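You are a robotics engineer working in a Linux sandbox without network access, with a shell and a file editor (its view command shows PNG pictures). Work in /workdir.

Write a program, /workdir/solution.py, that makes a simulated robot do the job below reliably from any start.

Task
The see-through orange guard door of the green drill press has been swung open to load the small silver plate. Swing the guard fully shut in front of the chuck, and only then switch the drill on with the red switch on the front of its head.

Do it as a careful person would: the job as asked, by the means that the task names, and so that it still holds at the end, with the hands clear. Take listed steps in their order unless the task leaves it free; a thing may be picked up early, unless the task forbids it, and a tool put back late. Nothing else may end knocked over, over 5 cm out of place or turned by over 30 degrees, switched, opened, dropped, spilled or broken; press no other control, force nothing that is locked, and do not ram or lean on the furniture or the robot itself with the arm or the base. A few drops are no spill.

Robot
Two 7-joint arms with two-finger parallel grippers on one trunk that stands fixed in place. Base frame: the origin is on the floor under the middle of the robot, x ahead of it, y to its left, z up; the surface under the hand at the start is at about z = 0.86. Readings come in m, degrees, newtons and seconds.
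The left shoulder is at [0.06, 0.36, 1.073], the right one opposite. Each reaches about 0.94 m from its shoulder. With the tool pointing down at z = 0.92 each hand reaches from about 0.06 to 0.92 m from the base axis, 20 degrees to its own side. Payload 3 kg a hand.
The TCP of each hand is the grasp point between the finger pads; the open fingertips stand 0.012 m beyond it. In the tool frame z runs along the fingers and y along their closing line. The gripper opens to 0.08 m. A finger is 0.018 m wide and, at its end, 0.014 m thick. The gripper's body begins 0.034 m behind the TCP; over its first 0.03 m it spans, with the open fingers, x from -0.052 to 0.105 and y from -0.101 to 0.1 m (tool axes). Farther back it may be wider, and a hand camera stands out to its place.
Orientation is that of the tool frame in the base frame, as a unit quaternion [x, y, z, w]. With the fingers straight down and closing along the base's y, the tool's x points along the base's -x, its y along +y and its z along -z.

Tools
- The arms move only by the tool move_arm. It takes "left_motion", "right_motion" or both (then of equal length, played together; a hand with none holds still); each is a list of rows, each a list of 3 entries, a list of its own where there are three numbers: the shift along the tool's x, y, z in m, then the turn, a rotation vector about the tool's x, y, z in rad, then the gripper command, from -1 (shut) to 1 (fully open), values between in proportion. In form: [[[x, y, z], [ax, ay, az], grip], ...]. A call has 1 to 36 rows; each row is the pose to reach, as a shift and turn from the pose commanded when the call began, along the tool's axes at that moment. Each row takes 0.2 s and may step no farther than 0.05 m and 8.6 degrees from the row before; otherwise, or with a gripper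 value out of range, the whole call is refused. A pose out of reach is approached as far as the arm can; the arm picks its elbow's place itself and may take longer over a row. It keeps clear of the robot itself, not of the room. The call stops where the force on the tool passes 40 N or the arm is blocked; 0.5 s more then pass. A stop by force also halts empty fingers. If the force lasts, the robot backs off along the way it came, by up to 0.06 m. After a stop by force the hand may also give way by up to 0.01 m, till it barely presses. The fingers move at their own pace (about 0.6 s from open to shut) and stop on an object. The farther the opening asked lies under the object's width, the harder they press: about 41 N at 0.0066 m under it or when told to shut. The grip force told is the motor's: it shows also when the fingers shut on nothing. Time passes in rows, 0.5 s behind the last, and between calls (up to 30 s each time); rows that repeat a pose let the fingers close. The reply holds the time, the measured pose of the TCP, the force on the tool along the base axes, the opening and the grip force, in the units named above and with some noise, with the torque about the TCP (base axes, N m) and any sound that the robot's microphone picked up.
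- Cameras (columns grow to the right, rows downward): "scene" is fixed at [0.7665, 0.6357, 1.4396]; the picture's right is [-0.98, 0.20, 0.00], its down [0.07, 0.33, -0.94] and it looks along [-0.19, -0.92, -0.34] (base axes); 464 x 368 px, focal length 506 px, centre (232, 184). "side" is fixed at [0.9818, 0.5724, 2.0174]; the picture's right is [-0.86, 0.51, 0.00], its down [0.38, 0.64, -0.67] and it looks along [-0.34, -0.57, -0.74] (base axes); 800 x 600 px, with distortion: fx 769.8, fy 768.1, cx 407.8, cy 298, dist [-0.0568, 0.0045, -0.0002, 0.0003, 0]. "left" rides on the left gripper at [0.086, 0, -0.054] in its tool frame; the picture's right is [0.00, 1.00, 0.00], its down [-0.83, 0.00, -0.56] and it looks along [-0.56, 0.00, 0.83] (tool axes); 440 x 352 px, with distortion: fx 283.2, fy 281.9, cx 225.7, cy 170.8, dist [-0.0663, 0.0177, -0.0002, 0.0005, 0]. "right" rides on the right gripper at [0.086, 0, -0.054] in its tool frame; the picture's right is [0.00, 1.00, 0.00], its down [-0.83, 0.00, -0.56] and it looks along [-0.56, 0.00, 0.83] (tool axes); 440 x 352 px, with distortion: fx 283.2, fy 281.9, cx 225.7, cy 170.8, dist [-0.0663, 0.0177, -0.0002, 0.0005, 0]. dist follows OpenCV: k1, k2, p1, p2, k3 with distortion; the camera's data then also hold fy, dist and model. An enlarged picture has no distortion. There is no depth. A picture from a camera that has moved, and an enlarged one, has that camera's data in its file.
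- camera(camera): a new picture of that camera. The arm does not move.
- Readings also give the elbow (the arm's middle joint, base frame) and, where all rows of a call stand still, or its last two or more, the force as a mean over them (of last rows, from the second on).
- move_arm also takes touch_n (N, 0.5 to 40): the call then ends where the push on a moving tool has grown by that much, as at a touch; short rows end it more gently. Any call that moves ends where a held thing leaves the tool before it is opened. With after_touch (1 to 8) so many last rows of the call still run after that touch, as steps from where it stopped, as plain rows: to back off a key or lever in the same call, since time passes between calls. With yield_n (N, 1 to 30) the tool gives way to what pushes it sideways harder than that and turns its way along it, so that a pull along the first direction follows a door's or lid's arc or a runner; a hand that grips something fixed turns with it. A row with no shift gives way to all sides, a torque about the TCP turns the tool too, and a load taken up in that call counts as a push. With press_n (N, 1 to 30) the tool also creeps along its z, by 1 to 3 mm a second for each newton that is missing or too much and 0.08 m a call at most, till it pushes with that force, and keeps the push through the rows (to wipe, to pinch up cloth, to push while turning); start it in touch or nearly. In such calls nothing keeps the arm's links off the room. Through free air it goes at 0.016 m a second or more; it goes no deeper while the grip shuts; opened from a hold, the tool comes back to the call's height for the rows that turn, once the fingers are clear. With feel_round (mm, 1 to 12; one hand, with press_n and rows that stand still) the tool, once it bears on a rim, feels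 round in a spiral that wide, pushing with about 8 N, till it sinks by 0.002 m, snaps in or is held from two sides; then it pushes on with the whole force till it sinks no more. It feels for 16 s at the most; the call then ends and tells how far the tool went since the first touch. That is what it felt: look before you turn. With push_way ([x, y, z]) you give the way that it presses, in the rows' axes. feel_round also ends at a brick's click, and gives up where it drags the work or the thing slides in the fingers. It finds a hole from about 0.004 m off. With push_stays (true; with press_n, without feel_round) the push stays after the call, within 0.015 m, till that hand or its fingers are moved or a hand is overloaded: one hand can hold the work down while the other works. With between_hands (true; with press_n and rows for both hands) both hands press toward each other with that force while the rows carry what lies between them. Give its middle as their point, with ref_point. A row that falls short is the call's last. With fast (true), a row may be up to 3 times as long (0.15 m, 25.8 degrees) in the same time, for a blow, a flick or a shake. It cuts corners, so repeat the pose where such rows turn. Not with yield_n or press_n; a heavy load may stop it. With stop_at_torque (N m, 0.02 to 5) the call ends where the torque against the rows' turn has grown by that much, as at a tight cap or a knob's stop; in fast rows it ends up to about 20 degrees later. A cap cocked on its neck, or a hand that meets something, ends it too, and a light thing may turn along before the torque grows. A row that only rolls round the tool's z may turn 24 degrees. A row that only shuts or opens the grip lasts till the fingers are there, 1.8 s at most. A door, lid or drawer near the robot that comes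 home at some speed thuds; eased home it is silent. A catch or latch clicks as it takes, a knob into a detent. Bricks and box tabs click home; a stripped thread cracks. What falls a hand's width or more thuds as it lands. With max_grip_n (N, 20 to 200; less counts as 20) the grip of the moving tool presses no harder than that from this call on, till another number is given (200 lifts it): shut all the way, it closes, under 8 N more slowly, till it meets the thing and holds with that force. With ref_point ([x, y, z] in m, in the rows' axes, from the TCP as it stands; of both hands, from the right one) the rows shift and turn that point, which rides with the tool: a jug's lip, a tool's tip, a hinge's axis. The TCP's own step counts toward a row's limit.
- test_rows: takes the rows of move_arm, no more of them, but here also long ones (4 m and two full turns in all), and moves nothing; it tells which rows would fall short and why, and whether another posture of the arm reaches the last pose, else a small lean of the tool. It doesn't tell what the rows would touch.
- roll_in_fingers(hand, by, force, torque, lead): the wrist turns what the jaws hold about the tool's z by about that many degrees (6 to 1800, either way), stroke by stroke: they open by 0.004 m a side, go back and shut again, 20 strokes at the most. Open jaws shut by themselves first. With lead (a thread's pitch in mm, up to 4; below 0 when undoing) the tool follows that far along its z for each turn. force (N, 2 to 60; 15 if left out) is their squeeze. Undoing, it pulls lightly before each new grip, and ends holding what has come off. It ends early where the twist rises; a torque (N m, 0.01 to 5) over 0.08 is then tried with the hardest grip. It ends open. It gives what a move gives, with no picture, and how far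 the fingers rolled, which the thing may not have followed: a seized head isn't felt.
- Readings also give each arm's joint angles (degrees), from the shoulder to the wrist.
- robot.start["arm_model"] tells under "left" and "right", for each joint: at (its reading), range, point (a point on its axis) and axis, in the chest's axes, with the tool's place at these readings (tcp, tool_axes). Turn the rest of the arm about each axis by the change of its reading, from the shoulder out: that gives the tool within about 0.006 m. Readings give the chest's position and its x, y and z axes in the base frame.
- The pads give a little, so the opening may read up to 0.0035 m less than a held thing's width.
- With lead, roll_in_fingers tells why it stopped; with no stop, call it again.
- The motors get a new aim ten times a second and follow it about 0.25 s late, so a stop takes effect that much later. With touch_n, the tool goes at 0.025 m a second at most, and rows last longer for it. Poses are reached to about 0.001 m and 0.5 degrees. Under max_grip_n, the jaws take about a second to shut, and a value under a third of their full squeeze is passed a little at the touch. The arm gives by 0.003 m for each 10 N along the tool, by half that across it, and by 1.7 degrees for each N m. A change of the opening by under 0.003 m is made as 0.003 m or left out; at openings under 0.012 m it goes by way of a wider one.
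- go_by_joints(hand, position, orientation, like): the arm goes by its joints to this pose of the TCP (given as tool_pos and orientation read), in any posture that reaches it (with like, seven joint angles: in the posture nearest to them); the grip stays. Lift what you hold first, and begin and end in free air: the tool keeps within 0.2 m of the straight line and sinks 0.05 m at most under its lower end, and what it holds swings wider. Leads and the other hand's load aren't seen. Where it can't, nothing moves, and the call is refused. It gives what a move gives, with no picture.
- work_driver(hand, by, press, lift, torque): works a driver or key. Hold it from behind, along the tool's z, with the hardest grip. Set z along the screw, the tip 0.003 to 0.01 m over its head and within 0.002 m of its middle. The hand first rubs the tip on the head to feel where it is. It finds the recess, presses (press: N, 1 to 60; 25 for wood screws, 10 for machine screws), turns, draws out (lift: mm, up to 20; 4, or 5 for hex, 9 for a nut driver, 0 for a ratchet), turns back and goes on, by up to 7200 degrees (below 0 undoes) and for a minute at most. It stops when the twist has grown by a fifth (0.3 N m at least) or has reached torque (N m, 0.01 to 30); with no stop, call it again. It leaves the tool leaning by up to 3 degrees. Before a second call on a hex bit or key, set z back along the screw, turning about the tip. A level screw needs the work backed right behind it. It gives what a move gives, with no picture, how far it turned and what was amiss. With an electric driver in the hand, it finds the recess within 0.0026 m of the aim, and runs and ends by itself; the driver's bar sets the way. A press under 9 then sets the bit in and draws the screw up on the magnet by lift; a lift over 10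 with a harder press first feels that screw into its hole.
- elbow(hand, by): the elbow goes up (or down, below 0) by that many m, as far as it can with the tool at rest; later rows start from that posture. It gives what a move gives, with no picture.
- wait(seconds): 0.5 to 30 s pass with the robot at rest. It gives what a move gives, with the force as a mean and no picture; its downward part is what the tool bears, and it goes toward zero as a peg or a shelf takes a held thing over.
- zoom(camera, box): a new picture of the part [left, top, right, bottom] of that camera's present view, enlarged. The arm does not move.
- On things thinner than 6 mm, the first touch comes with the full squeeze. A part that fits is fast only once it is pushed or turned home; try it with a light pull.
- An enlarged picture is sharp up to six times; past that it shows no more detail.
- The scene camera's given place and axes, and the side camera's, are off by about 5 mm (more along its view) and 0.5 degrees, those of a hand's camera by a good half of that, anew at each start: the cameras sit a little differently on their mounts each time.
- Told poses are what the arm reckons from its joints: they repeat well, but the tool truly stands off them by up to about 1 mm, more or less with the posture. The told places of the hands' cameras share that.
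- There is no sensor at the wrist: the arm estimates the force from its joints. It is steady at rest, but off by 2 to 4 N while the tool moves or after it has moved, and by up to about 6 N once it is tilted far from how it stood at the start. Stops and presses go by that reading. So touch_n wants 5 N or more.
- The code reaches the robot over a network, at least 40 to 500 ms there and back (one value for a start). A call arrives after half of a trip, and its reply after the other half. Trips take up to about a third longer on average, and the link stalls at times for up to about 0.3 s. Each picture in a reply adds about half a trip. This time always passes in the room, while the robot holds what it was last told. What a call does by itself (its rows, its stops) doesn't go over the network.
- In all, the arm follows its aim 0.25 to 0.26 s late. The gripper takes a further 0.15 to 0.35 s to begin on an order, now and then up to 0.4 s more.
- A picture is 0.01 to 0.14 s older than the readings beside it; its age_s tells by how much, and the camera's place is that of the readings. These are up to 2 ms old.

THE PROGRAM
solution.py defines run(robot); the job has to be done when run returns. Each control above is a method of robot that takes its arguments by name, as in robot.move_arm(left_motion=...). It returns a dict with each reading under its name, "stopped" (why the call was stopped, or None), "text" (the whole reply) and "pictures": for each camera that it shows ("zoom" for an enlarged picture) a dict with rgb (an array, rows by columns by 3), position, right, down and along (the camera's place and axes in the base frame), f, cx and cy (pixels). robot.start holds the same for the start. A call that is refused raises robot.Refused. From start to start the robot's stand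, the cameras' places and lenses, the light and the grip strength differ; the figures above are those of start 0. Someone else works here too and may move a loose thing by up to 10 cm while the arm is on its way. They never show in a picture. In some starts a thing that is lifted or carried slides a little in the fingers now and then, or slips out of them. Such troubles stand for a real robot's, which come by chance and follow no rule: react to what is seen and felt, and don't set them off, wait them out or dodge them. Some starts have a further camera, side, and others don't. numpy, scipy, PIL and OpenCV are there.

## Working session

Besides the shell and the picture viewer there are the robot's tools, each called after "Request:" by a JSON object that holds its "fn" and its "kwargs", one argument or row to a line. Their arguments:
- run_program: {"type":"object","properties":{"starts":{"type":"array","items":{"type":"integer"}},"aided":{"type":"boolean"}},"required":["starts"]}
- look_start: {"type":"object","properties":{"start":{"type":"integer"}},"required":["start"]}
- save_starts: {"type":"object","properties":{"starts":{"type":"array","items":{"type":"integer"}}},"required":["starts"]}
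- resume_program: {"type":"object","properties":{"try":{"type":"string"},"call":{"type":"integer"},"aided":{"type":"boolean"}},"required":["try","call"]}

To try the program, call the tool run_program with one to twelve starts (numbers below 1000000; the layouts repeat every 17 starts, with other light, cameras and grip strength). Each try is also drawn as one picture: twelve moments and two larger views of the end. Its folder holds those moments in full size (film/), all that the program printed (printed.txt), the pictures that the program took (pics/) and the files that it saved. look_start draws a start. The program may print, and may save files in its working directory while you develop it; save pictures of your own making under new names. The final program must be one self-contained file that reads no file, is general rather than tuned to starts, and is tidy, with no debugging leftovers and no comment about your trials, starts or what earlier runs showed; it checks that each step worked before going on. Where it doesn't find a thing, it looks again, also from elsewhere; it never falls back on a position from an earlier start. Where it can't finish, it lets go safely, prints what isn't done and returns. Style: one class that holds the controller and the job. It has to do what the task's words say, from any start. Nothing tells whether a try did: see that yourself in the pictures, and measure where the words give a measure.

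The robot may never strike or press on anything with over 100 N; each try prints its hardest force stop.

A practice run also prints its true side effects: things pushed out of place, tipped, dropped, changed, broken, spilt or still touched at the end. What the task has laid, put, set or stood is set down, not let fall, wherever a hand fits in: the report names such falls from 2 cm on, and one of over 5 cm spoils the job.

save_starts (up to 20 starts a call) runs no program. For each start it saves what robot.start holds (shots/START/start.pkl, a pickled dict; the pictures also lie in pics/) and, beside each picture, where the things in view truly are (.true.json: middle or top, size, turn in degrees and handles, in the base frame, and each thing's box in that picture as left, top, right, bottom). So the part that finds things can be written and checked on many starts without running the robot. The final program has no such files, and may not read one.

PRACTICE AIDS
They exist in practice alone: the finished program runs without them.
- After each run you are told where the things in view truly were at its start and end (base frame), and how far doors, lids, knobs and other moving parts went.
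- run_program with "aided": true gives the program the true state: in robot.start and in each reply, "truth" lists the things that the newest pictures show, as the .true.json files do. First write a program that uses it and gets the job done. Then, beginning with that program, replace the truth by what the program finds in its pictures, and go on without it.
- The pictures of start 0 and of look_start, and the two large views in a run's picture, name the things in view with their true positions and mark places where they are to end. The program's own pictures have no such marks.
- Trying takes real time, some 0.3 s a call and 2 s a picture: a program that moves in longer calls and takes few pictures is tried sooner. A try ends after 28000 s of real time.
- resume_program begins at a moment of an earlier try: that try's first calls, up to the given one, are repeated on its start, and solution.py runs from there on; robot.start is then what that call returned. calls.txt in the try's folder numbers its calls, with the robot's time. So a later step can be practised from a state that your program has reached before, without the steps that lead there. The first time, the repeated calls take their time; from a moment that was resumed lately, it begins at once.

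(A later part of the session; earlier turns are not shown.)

Request:
{"fn": "run_program", "kwargs": {
  "starts": [3,4,5,7,9,12,13,15],
  "aided": true
}}

```text
start 3: the program ran to its end; ended at 83 s after 45 calls; force stops 0; side effects: none; picture: runs/007_start3/film.png
truly, at the start (base frame, m): drill chuck guard middle [0.847, -0.04, 1.027], turned to 90.0 degrees (shut 0.0, open 100.0); bench drill switch middle [0.846, -0.11, 1.154], turned to -0.0 degrees (shut 0.0, open 60.0); bench drill lever middle [0.833, -0.188, 1.273], turned to -0.0 degrees (shut 0.0, open 80.0)
truly, at the end (base frame, m): drill chuck guard middle [0.844, -0.117, 1.027], turned to 0.0 degrees (shut 0.0, open 100.0); bench drill switch middle [0.846, -0.11, 1.166], turned to 59.9 degrees (shut 0.0, open 60.0); folder clamp middle [0.583, -0.518, 1.042], turned to 0.0 degrees (shut 0.0, open 70.0); sheet folder lever middle [0.445, -0.472, 0.943], turned to -0.0 degrees (shut 0.0, open 90.0); bench drill lever middle [0.833, -0.188, 1.273], turned to -0.0 degrees (shut 0.0, open 80.0)
truly, parts that move: drill chuck guard turns from 0 (shut) to 100 (open) degrees: 90 at the start, -0 to 90 on the way, 0 at the end; bench drill switch turns from 0 (shut) to 60 (open) degrees: -0 at the start, -0 to 59.9 on the way, 59.9 at the end; bench drill lever turns from 0 (shut) to 80 (open) degrees: -0 at the start, -0 to -0 on the way, -0 at the end; folder clamp turns from 0 (shut) to 70 (open) degrees: 0 at the start, 0 to 0 on the way, 0 at the end; sheet folder lever turns from 0 (shut) to 90 (open) degrees: -0 at the start, -0 to -0 on the way, -0 at the end; bench drill speed dial turns from 0 (shut) to 120 (open) degrees: 60 at the start, 60 to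 60 on the way, 60 at the end; drill quill slides from -2 (shut) to 68 (open) mm: -0 at the start, -0 to -0 on the way, 0 at the end; drill chuck turns from 0 (shut) to 360 (open) degrees: 0 at the start, 0 to 67468.4 on the way, 67468.4 at the end
left 19 t 37.8 stop  err [ 0.0005 -0.0002  0.0007] F [3.3, 3.4, -3.8] None
left 36 t 43.8 stop stopped in row 26 (left hand): the force on the tool changed err [-0.0052  0.0113  0.0007] F [1.0, 3.1, -2.9] thud
gap -0.0003259339520700207
right 17 t 67.5 stop  err [ 0.0002 -0.0014  0.0007] F [-1.3, 5.2, 3.4] None
right 14 t 71.2 stop  err [-0.0003  0.0008  0.0002] F [0.0, 6.0, 1.8] click

start 4: the program ran to its end; ended at 75 s after 45 calls; force stops 0; side effects: none; picture: runs/007_start4/film.png
truly, at the start (base frame, m): drill chuck guard middle [0.882, -0.005, 1.027], turned to 90.0 degrees (shut 0.0, open 100.0); bench drill switch middle [0.881, -0.075, 1.154], turned to -0.0 degrees (shut 0.0, open 60.0); folder clamp middle [0.618, -0.483, 1.042], turned to 0.0 degrees (shut 0.0, open 70.0); bench drill lever middle [0.869, -0.153, 1.273], turned to -0.0 degrees (shut 0.0, open 80.0); sheet folder lever middle [0.48, -0.437, 0.943], turned to -0.0 degrees (shut 0.0, open 90.0); bench drill speed dial middle [0.925, -0.119, 1.241], turned to 60.0 degrees (shut 0.0, open 120.0)
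truly, at the end (base frame, m): drill chuck guard middle [0.879, -0.082, 1.027], turned to 0.0 degrees (shut 0.0, open 100.0); bench drill switch middle [0.881, -0.075, 1.166], turned to 59.9 degrees (shut 0.0, open 60.0); folder clamp middle [0.618, -0.483, 1.042], turned to 0.0 degrees (shut 0.0, open 70.0); sheet folder lever middle [0.48, -0.437, 0.943], turned to -0.0 degrees (shut 0.0, open 90.0)
truly, parts that move: drill chuck guard turns from 0 (shut) to 100 (open) degrees: 90 at the start, 0 to 90 on the way, 0 at the end; bench drill switch turns from 0 (shut) to 60 (open) degrees: -0 at the start, -0 to 59.9 on the way, 59.9 at the end; folder clamp turns from 0 (shut) to 70 (open) degrees: 0 at the start, 0 to 0 on the way, 0 at the end; bench drill lever turns from 0 (shut) to 80 (open) degrees: -0 at the start, -0 to -0 on the way, -0 at the end; sheet folder lever turns from 0 (shut) to 90 (open) degrees: -0 at the start, -0 to -0 on the way, -0 at the end; bench drill speed dial turns from 0 (shut) to 120 (open) degrees: 60 at the start, 60 to 60 on the way, 60 at the end; drill quill slides from -2 (shut) to 68 (open) mm: -0 at the start, -0 to -0 on the way, 0 at the end; drill chuck turns from 0 (shut) to 360 (open) degrees: 0 at the start, 0 to 64836 on the way, 64836 at the end
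left 19 t 33.2 stop  err [ 0.0008  0.0006 -0.0002] F [-1.5, -0.4, 0.3] None
left 36 t 39.1 stop stopped in row 27 (left hand): the force on the tool changed err [-0.0047  0.0106 -0.0005] F [-2.2, 1.5, 0.7] thud
gap -0.0011744620894938627
right 17 t 59.8 stop  err [ 0.0007 -0.0004  0.0006] F [-0.1, 0.0, 0.3] None
right 14 t 63.9 stop  err [-0.0002  0.0014 -0.0002] F [2.5, 0.1, 0.7] click

start 5: the program ran to its end; ended at 85 s after 45 calls; force stops 0; side effects: none; picture: runs/007_start5/film.png
truly, at the start (base frame, m): drill chuck guard middle [0.847, 0.03, 1.027], turned to 90.0 degrees (shut 0.0, open 100.0); bench drill switch middle [0.846, -0.04, 1.154], turned to -0.0 degrees (shut 0.0, open 60.0); bench drill lever middle [0.833, -0.118, 1.273], turned to -0.0 degrees (shut 0.0, open 80.0); folder clamp middle [0.583, -0.447, 1.042], turned to 0.0 degrees (shut 0.0, open 70.0); bench drill speed dial middle [0.89, -0.083, 1.241], turned to 60.0 degrees (shut 0.0, open 120.0); sheet folder lever middle [0.445, -0.401, 0.943], turned to -0.0 degrees (shut 0.0, open 90.0)
truly, at the end (base frame, m): drill chuck guard middle [0.844, -0.047, 1.027], turned to 0.0 degrees (shut 0.0, open 100.0); bench drill switch middle [0.846, -0.04, 1.166], turned to 59.9 degrees (shut 0.0, open 60.0); folder clamp middle [0.583, -0.447, 1.042], turned to 0.0 degrees (shut 0.0, open 70.0); sheet folder lever middle [0.445, -0.401, 0.943], turned to -0.0 degrees (shut 0.0, open 90.0); bench drill lever middle [0.833, -0.118, 1.273], turned to -0.0 degrees (shut 0.0, open 80.0)
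truly, parts that move: drill chuck guard turns from 0 (shut) to 100 (open) degrees: 90 at the start, -0 to 90 on the way, 0 at the end; bench drill switch turns from 0 (shut) to 60 (open) degrees: -0 at the start, -0 to 59.9 on the way, 59.9 at the end; bench drill lever turns from 0 (shut) to 80 (open) degrees: -0 at the start, -0 to -0 on the way, -0 at the end; folder clamp turns from 0 (shut) to 70 (open) degrees: 0 at the start, 0 to 0 on the way, 0 at the end; bench drill speed dial turns from 0 (shut) to 120 (open) degrees: 60 at the start, 60 to 60 on the way, 60 at the end; sheet folder lever turns from 0 (shut) to 90 (open) degrees: -0 at the start, -0 to -0 on the way, -0 at the end; drill quill slides from -2 (shut) to 68 (open) mm: -0 at the start, -0 to -0 on the way, 0 at the end; drill chuck turns from 0 (shut) to 360 (open) degrees: 0 at the start, 0 to 73457.3 on the way, 73457.3 at the end
left 19 t 38.8 stop  err [-0.0009 -0.0008  0.    ] F [-1.1, -0.1, 1.5] None
left 36 t 44.9 stop stopped in row 26 (left hand): the force on the tool changed err [-0.0057  0.0114  0.0001] F [-2.5, 0.1, 0.3] None
gap 9.833011664184144e-05
right 16 t 68.1 stop  err [0.0002 0.     0.0002] F [1.2, 0.9, -0.3] None
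right 14 t 71.8 stop  err [0.0002 0.0002 0.0002] F [1.4, 0.2, 0.7] click

start 7: the program ran to its end; ended at 74 s after 45 calls; force stops 0; side effects: none; picture: runs/007_start7/film.png
truly, at the start (base frame, m): drill chuck guard middle [0.882, -0.005, 1.027], turned to 90.0 degrees (shut 0.0, open 100.0); bench drill switch middle [0.881, -0.075, 1.154], turned to -0.0 degrees (shut 0.0, open 60.0); bench drill lever middle [0.869, -0.153, 1.273], turned to -0.0 degrees (shut 0.0, open 80.0)
truly, at the end (base frame, m): drill chuck guard middle [0.879, -0.082, 1.027], turned to 0.0 degrees (shut 0.0, open 100.0); bench drill switch middle [0.881, -0.075, 1.166], turned to 59.9 degrees (shut 0.0, open 60.0); folder clamp middle [0.618, -0.483, 1.042], turned to 0.0 degrees (shut 0.0, open 70.0); sheet folder lever middle [0.48, -0.437, 0.943], turned to -0.0 degrees (shut 0.0, open 90.0)
truly, parts that move: drill chuck guard turns from 0 (shut) to 100 (open) degrees: 90 at the start, -0 to 90 on the way, 0 at the end; bench drill switch turns from 0 (shut) to 60 (open) degrees: -0 at the start, -0 to 59.9 on the way, 59.9 at the end; bench drill lever turns from 0 (shut) to 80 (open) degrees: -0 at the start, -0 to -0 on the way, -0 at the end; folder clamp turns from 0 (shut) to 70 (open) degrees: 0 at the start, 0 to 0 on the way, 0 at the end; sheet folder lever turns from 0 (shut) to 90 (open) degrees: -0 at the start, -0 to -0 on the way, -0 at the end; bench drill speed dial turns from 0 (shut) to 120 (open) degrees: 60 at the start, 60 to 60 on the way, 60 at the end; drill quill slides from -2 (shut) to 68 (open) mm: -0 at the start, -0 to -0 on the way, 0 at the end; drill chuck turns from 0 (shut) to 360 (open) degrees: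 0 at the start, 0 to 62137.7 on the way, 62137.7 at the end
left 19 t 33.6 stop  err [-0.0004 -0.0004  0.0005] F [0.9, 0.2, -0.2] None
left 36 t 39.5 stop stopped in row 26 (left hand): the force on the tool changed err [-0.0052  0.0116 -0.0005] F [-1.0, 1.0, -0.3] None
gap -0.00011380191771407981
right 16 t 59.5 stop  err [ 0.0005  0.0016 -0.0006] F [-0.4, -1.2, -0.3] None
right 15 t 63.2 stop  err [ 0.0003 -0.0009  0.0006] F [-1.2, 0.6, -2.7] click

start 9: the program crashed; ended at 31 s after 23 calls; force stops 0; side effects: none; picture: runs/007_start9/film.png
truly, at the start (base frame, m): drill chuck guard middle [0.847, -0.04, 1.027], turned to 90.0 degrees (shut 0.0, open 100.0); bench drill switch middle [0.846, -0.111, 1.154], turned to -0.0 degrees (shut 0.0, open 60.0); folder clamp middle [0.583, -0.518, 1.042], turned to 0.0 degrees (shut 0.0, open 70.0); bench drill lever middle [0.833, -0.188, 1.273], turned to -0.0 degrees (shut 0.0, open 80.0); sheet folder lever middle [0.445, -0.472, 0.943], turned to -0.0 degrees (shut 0.0, open 90.0); bench drill speed dial middle [0.89, -0.154, 1.241], turned to 60.0 degrees (shut 0.0, open 120.0)
truly, at the end (base frame, m): drill chuck guard middle [0.837, -0.109, 1.027], turned to 10.8 degrees (shut 0.0, open 100.0); bench drill switch middle [0.846, -0.111, 1.154], turned to -0.0 degrees (shut 0.0, open 60.0); drill chuck middle [0.89, -0.154, 1.009], turned to 0.0 degrees (shut 0.0, open 360.0); drill quill middle [0.89, -0.154, 1.075], slid to -0.0 (shut -0.002, open 0.068); alloy plate middle [0.89, -0.154, 0.893], turned -45.0 degrees; bench drill speed dial middle [0.89, -0.154, 1.241], turned to 60.0 degrees (shut 0.0, open 120.0); bench drill lever middle [0.833, -0.188, 1.273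], turned to -0.0 degrees (shut 0.0, open 80.0); bench drill cord middle [0.988, -0.35, 0.932]; folder clamp middle [0.583, -0.518, 1.042], turned to 0.0 degrees (shut 0.0, open 70.0); sheet folder lever middle [0.445, -0.472, 0.943], turned to -0.0 degrees (shut 0.0, open 90.0)
truly, parts that move: drill chuck guard turns from 0 (shut) to 100 (open) degrees: 90 at the start, 10.8 to 90 on the way, 10.8 at the end; bench drill switch turns from 0 (shut) to 60 (open) degrees: -0 at the start, -0 to -0 on the way, -0 at the end; folder clamp turns from 0 (shut) to 70 (open) degrees: 0 at the start, 0 to 0 on the way, 0 at the end; bench drill lever turns from 0 (shut) to 80 (open) degrees: -0 at the start, -0 to -0 on the way, -0 at the end; sheet folder lever turns from 0 (shut) to 90 (open) degrees: -0 at the start, -0 to -0 on the way, -0 at the end; bench drill speed dial turns from 0 (shut) to 120 (open) degrees: 60 at the start, 60 to 60 on the way, 60 at the end; drill quill slides from -2 (shut) to 68 (open) mm: -0 at the start, -0 to -0 on the way, -0 at the end; drill chuck turns from 0 (shut) to 360 (open) degrees: 0 at the start, 0 to 0 on the way, 0 at the end
left 19 t 31.0 stop  err [-0.0004  0.0008 -0.0005] F [-0.4, -1.4, 2.1] None
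Traceback (most recent call last):
  File "solution.py", line 61, in run
    b.go('left',[(at(0,-0.012),R)],-1,step=0.0008,touch_n=12,free=False)
    ~~~~^^^^^^^^^^^^^^^^^^^^^^^^^^^^^^^^^^^^^^^^^^^^^^^^^^^^^^^^^^^^^^^^
  File "solution.py", line 22, in go
    l=s.last=s.r.move_arm(**{h+'_motion':rows},**kw)
             ~~~~~~~~~~~~^^^^^^^^^^^^^^^^^^^^^^^^^^^
Refused: the rows must be a list of 1 to 36 entries

start 12: the program ran to its end; ended at 80 s after 45 calls; force stops 0; side effects: none; picture: runs/007_start12/film.png
truly, at the start (base frame, m): drill chuck guard middle [0.882, -0.005, 1.027], turned to 90.0 degrees (shut 0.0, open 100.0); bench drill switch middle [0.881, -0.075, 1.154], turned to -0.0 degrees (shut 0.0, open 60.0); bench drill lever middle [0.869, -0.153, 1.273], turned to -0.0 degrees (shut 0.0, open 80.0); folder clamp middle [0.618, -0.483, 1.042], turned to 0.0 degrees (shut 0.0, open 70.0); bench drill speed dial middle [0.925, -0.119, 1.241], turned to 60.0 degrees (shut 0.0, open 120.0); sheet folder lever middle [0.48, -0.437, 0.943], turned to -0.0 degrees (shut 0.0, open 90.0); drill quill middle [0.925, -0.119, 1.075], slid to -0.0 (shut -0.002, open 0.068)
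truly, at the end (base frame, m): drill chuck guard middle [0.879, -0.082, 1.027], turned to 0.0 degrees (shut 0.0, open 100.0); bench drill switch middle [0.881, -0.075, 1.166], turned to 59.9 degrees (shut 0.0, open 60.0); folder clamp middle [0.618, -0.483, 1.042], turned to 0.0 degrees (shut 0.0, open 70.0); sheet folder lever middle [0.48, -0.437, 0.943], turned to -0.0 degrees (shut 0.0, open 90.0)
truly, parts that move: drill chuck guard turns from 0 (shut) to 100 (open) degrees: 90 at the start, -0 to 90 on the way, 0 at the end; bench drill switch turns from 0 (shut) to 60 (open) degrees: -0 at the start, -0 to 59.9 on the way, 59.9 at the end; bench drill lever turns from 0 (shut) to 80 (open) degrees: -0 at the start, -0 to -0 on the way, -0 at the end; folder clamp turns from 0 (shut) to 70 (open) degrees: 0 at the start, 0 to 0 on the way, 0 at the end; bench drill speed dial turns from 0 (shut) to 120 (open) degrees: 60 at the start, 60 to 60 on the way, 60 at the end; sheet folder lever turns from 0 (shut) to 90 (open) degrees: -0 at the start, -0 to -0 on the way, -0 at the end; drill quill slides from -2 (shut) to 68 (open) mm: -0 at the start, -0 to -0 on the way, 0 at the end; drill chuck turns from 0 (shut) to 360 (open) degrees: 0 at the start, 0 to 62466.8 on the way, 62466.8 at the end
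left 19 t 36.0 stop  err [ 0.0007 -0.0005  0.0011] F [2.7, -4.6, 2.5] None
left 35 t 41.9 stop stopped in row 26 (left hand): the force on the tool changed err [-0.0047  0.0113  0.0002] F [2.6, -3.9, 1.7] thud
gap -0.0006794873426632751
right 16 t 65.4 stop  err [-0.0001  0.0014  0.0003] F [2.6, 0.2, 0.3] None
right 14 t 68.9 stop  err [-0.0004 -0.0003  0.0001] F [2.3, -0.8, -1.6] click

start 13: the program crashed; ended at 39 s after 23 calls; force stops 0; side effects: none; picture: runs/007_start13/film.png
truly, at the start (base frame, m): drill chuck guard middle [0.847, 0.03, 1.027], turned to 90.0 degrees (shut 0.0, open 100.0); bench drill switch middle [0.846, -0.04, 1.154], turned to -0.0 degrees (shut 0.0, open 60.0); bench drill lever middle [0.833, -0.118, 1.273], turned to -0.0 degrees (shut 0.0, open 80.0); folder clamp middle [0.583, -0.447, 1.042], turned to 0.0 degrees (shut 0.0, open 70.0); bench drill speed dial middle [0.89, -0.083, 1.241], turned to 60.0 degrees (shut 0.0, open 120.0); sheet folder lever middle [0.445, -0.401, 0.943], turned to -0.0 degrees (shut 0.0, open 90.0); drill quill middle [0.89, -0.083, 1.075], slid to -0.0 (shut -0.002, open 0.068)
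truly, at the end (base frame, m): drill chuck guard middle [0.837, -0.038, 1.027], turned to 11.2 degrees (shut 0.0, open 100.0); bench drill switch middle [0.846, -0.04, 1.154], turned to -0.0 degrees (shut 0.0, open 60.0); drill chuck middle [0.89, -0.083, 1.009], turned to 0.0 degrees (shut 0.0, open 360.0); drill quill middle [0.89, -0.083, 1.075], slid to -0.0 (shut -0.002, open 0.068); alloy plate middle [0.89, -0.083, 0.893], turned -45.0 degrees; bench drill speed dial middle [0.89, -0.083, 1.241], turned to 60.0 degrees (shut 0.0, open 120.0); bench drill lever middle [0.833, -0.118, 1.273], turned to -0.0 degrees (shut 0.0, open 80.0); folder clamp middle [0.583, -0.447, 1.042], turned to 0.0 degrees (shut 0.0, open 70.0); bench drill cord middle [0.988, -0.279, 0.932]; sheet folder lever middle [0.445, -0.401, 0.943], turned to -0.0 degrees (shut 0.0, open 90.0)
truly, parts that move: drill chuck guard turns from 0 (shut) to 100 (open) degrees: 90 at the start, 11.2 to 90 on the way, 11.2 at the end; bench drill switch turns from 0 (shut) to 60 (open) degrees: -0 at the start, -0 to -0 on the way, -0 at the end; bench drill lever turns from 0 (shut) to 80 (open) degrees: -0 at the start, -0 to -0 on the way, -0 at the end; folder clamp turns from 0 (shut) to 70 (open) degrees: 0 at the start, 0 to 0 on the way, 0 at the end; bench drill speed dial turns from 0 (shut) to 120 (open) degrees: 60 at the start, 60 to 60 on the way, 60 at the end; sheet folder lever turns from 0 (shut) to 90 (open) degrees: -0 at the start, -0 to -0 on the way, -0 at the end; drill quill slides from -2 (shut) to 68 (open) mm: -0 at the start, -0 to -0 on the way, -0 at the end; drill chuck turns from 0 (shut) to 360 (open) degrees: 0 at the start, 0 to 0 on the way, 0 at the end
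left 19 t 38.4 stop  err [-0.      0.0007  0.0009] F [-1.1, 0.5, 1.0] None
Traceback (most recent call last):
  File "solution.py", line 61, in run
    b.go('left',[(at(0,-0.012),R)],-1,step=0.0008,touch_n=12,free=False)
    ~~~~^^^^^^^^^^^^^^^^^^^^^^^^^^^^^^^^^^^^^^^^^^^^^^^^^^^^^^^^^^^^^^^^
  File "solution.py", line 22, in go
    l=s.last=s.r.move_arm(**{h+'_motion':rows},**kw)
             ~~~~~~~~~~~~^^^^^^^^^^^^^^^^^^^^^^^^^^^
Refused: the rows must be a list of 1 to 36 entries

start 15: the program ran to its end; ended at 69 s after 45 calls; force stops 0; side effects: none; picture: runs/007_start15/film.png
truly, at the start (base frame, m): drill chuck guard middle [0.847, 0.031, 1.027], turned to 90.0 degrees (shut 0.0, open 100.0); bench drill switch middle [0.846, -0.04, 1.154], turned to -0.0 degrees (shut 0.0, open 60.0); bench drill lever middle [0.833, -0.117, 1.273], turned to -0.0 degrees (shut 0.0, open 80.0); folder clamp middle [0.583, -0.447, 1.042], turned to 0.0 degrees (shut 0.0, open 70.0); bench drill speed dial middle [0.89, -0.083, 1.241], turned to 60.0 degrees (shut 0.0, open 120.0); drill quill middle [0.89, -0.083, 1.075], slid to -0.0 (shut -0.002, open 0.068); sheet folder lever middle [0.445, -0.401, 0.943], turned to -0.0 degrees (shut 0.0, open 90.0)
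truly, at the end (base frame, m): drill chuck guard middle [0.844, -0.046, 1.027], turned to 0.0 degrees (shut 0.0, open 100.0); bench drill switch middle [0.846, -0.04, 1.166], turned to 59.9 degrees (shut 0.0, open 60.0); folder clamp middle [0.583, -0.447, 1.042], turned to 0.0 degrees (shut 0.0, open 70.0); sheet folder lever middle [0.445, -0.401, 0.943], turned to -0.0 degrees (shut 0.0, open 90.0); bench drill lever middle [0.833, -0.117, 1.273], turned to -0.0 degrees (shut 0.0, open 80.0)
truly, parts that move: drill chuck guard turns from 0 (shut) to 100 (open) degrees: 90 at the start, -0 to 90 on the way, 0 at the end; bench drill switch turns from 0 (shut) to 60 (open) degrees: -0 at the start, -0 to 59.9 on the way, 59.9 at the end; bench drill lever turns from 0 (shut) to 80 (open) degrees: -0 at the start, -0 to -0 on the way, -0 at the end; folder clamp turns from 0 (shut) to 70 (open) degrees: 0 at the start, 0 to 0 on the way, 0 at the end; bench drill speed dial turns from 0 (shut) to 120 (open) degrees: 60 at the start, 60 to 60 on the way, 60 at the end; drill quill slides from -2 (shut) to 68 (open) mm: -0 at the start, -0 to -0 on the way, 0 at the end; sheet folder lever turns from 0 (shut) to 90 (open) degrees: -0 at the start, -0 to -0 on the way, -0 at the end; drill chuck turns from 0 (shut) to 360 (open) degrees: 0 at the start, 0 to 54569.5 on the way, 54569.5 at the end
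left 19 t 30.0 stop  err [ 0.0009 -0.0005 -0.0003] F [-1.9, 1.9, -0.5] None
left 35 t 35.4 stop stopped in row 24 (left hand): the force on the tool changed err [-0.0055  0.0112  0.    ] F [-2.6, 3.0, -1.3] None
gap -0.00018451259583276085
right 17 t 55.7 stop  err [0.0001 0.0009 0.0007] F [4.2, -0.7, 1.9] None
right 14 t 59.1 stop  err [ 0.0008  0.0004 -0.0006] F [3.9, -1.4, 1.9] click
```

```bash
cd /workdir; mkdir -p data; for d in runs/006_start* runs/007_start*; do cp $d/data.pkl data/${d##*start}.pkl; done; ls data; python - <<'E'
import pickle
from PIL import Image
names=['survey_left','survey_right','open_r1','open_r0','open_l0','open_l1']
W,H=330,264
S=[2,3,12,15]
im=Image.new('RGB',(W*6,H*5))
for j,s in enumerate(S):
    d=pickle.load(open(f'data/{s}.pkl','rb'))
    for i,k in enumerate(names):
        im.paste(Image.fromarray(d[k][1]['rgb'][::-1,::-1]).resize((W,H)),(i*W,j*H))
for i,k in enumerate(['shut_l0','shut_r1','shut_r0','on_r0','on_r1']):
    im.paste(Image.fromarray(d[k][1]['rgb'][::-1,::-1]).resize((W,H)),(i*W,4*H))
im.save('m.png')
E
```

```text
12.pkl
13.pkl
15.pkl
2.pkl
3.pkl
4.pkl
5.pkl
7.pkl
9.pkl
```

View /workdir/m.png

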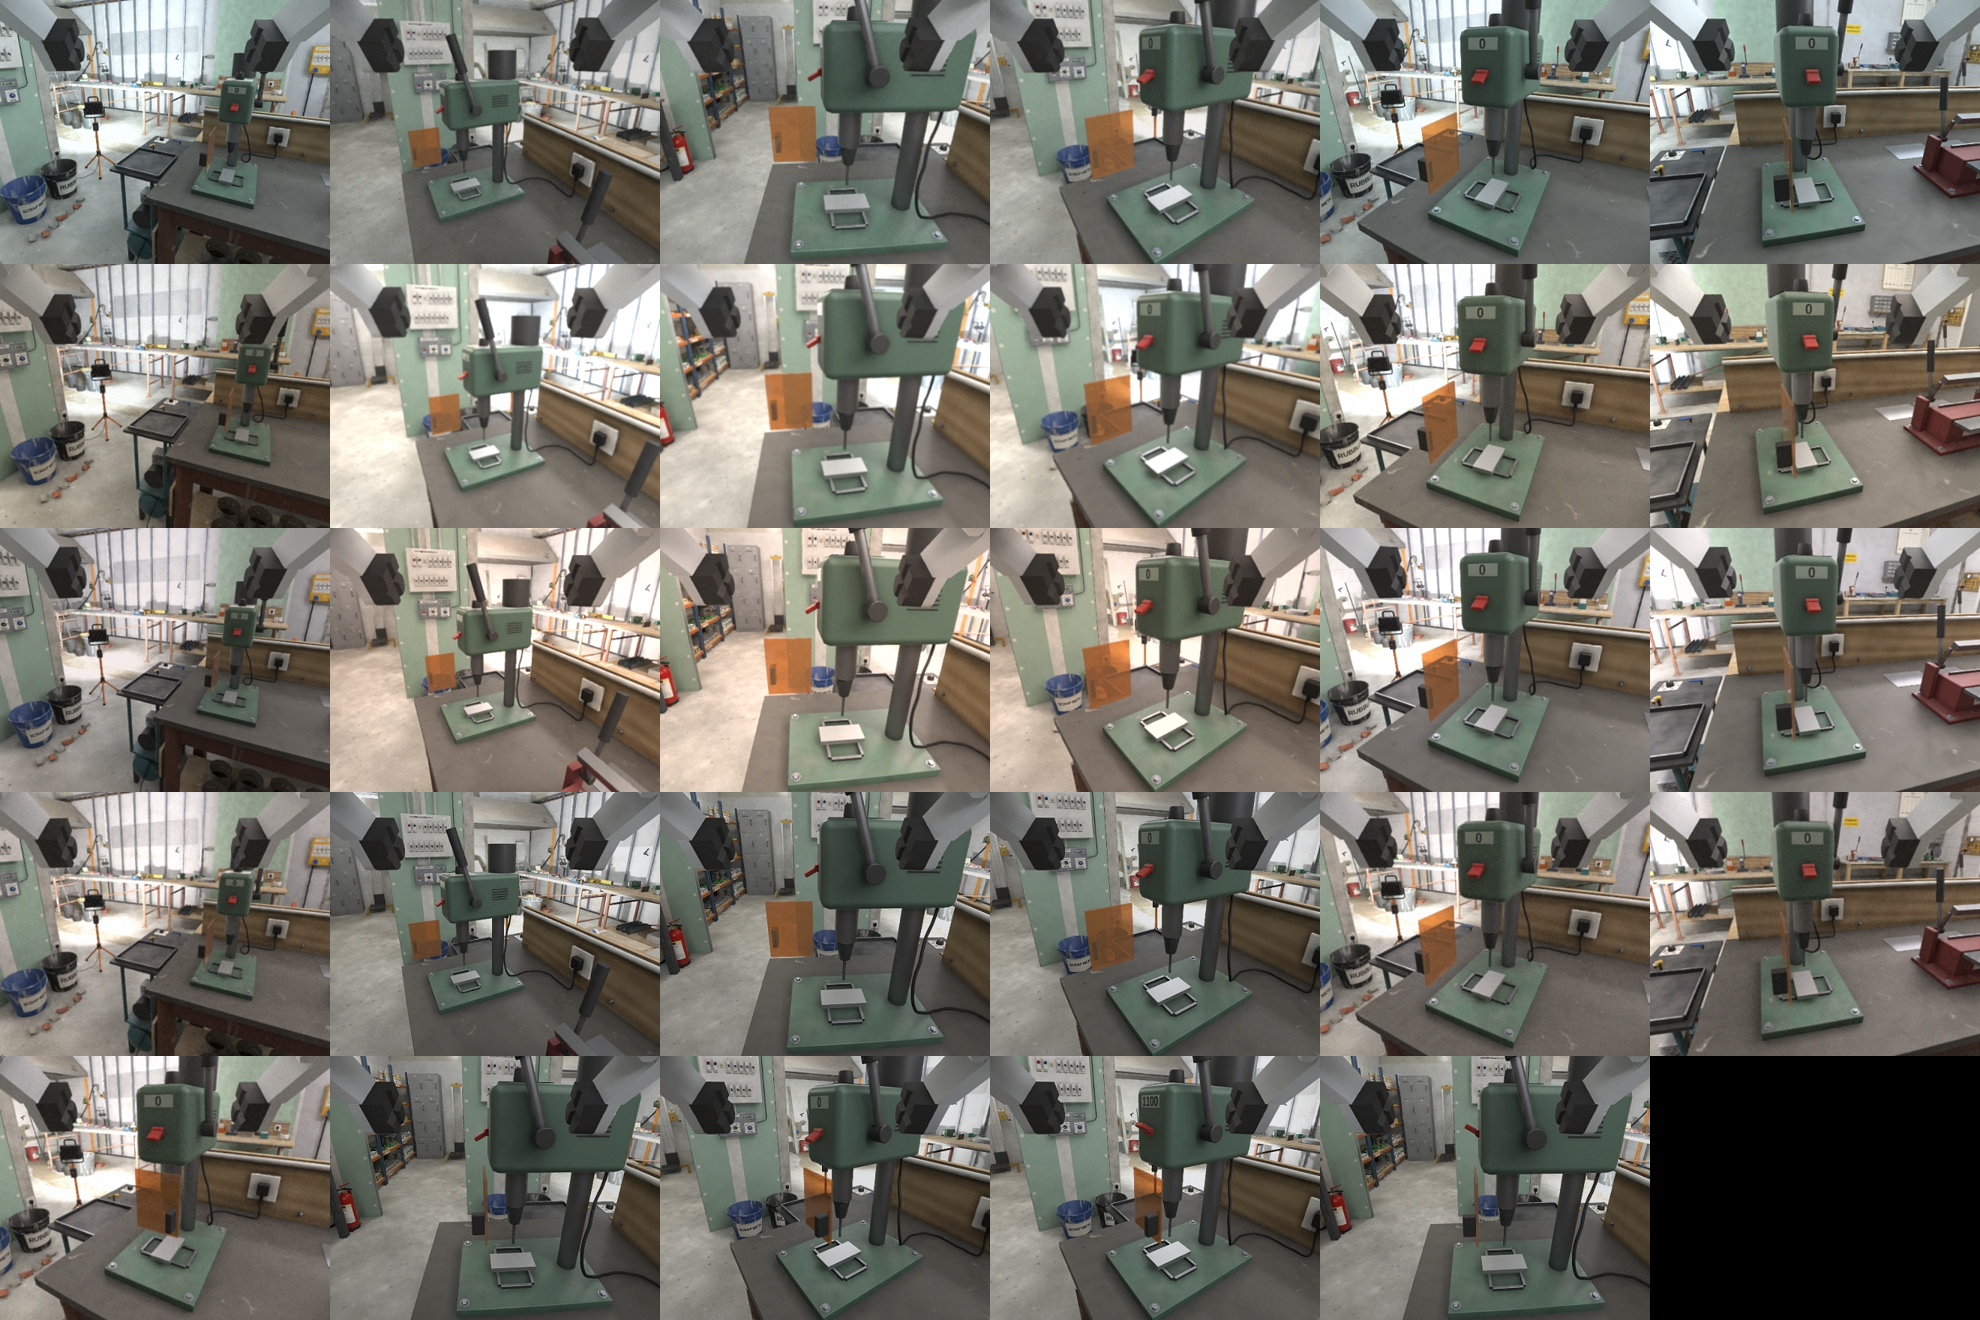

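```bash
cd /workdir; python - <<'E'
import pickle, numpy as np, cv2
from PIL import Image
def maps(rgb):
    L=np.log(cv2.GaussianBlur(rgb.astype(np.float32),(0,0),0.7)+12)
    a=L[...,0]-L[...,1]; b=L[...,1]-L[...,2]
    a-=np.median(a); b-=np.median(b)
    return a,b
rows=[]
for s,k in [(2,'survey_left'),(12,'open_r0'),(15,'open_l0'),(3,'shut_l0')]:
    d=pickle.load(open(f'data/{s}.pkl','rb')); rgb=d[k][1]['rgb'][::-1,::-1]
    a,b=maps(rgb)
    green=np.clip(np.minimum(-a,3*b+0.1)/0.25,0,1)
    orange=np.clip(np.minimum(a,1.5*b)/0.6,0,1)
    red=np.clip((a-np.abs(b))/0.7,0,1)
    rows.append(np.hstack([rgb]+[np.dstack([m*255]*3).astype(np.uint8) for m in (green,orange,red)]))
Image.fromarray(np.vstack(rows)).save('m.png')
E
```

```text
(no output)
```

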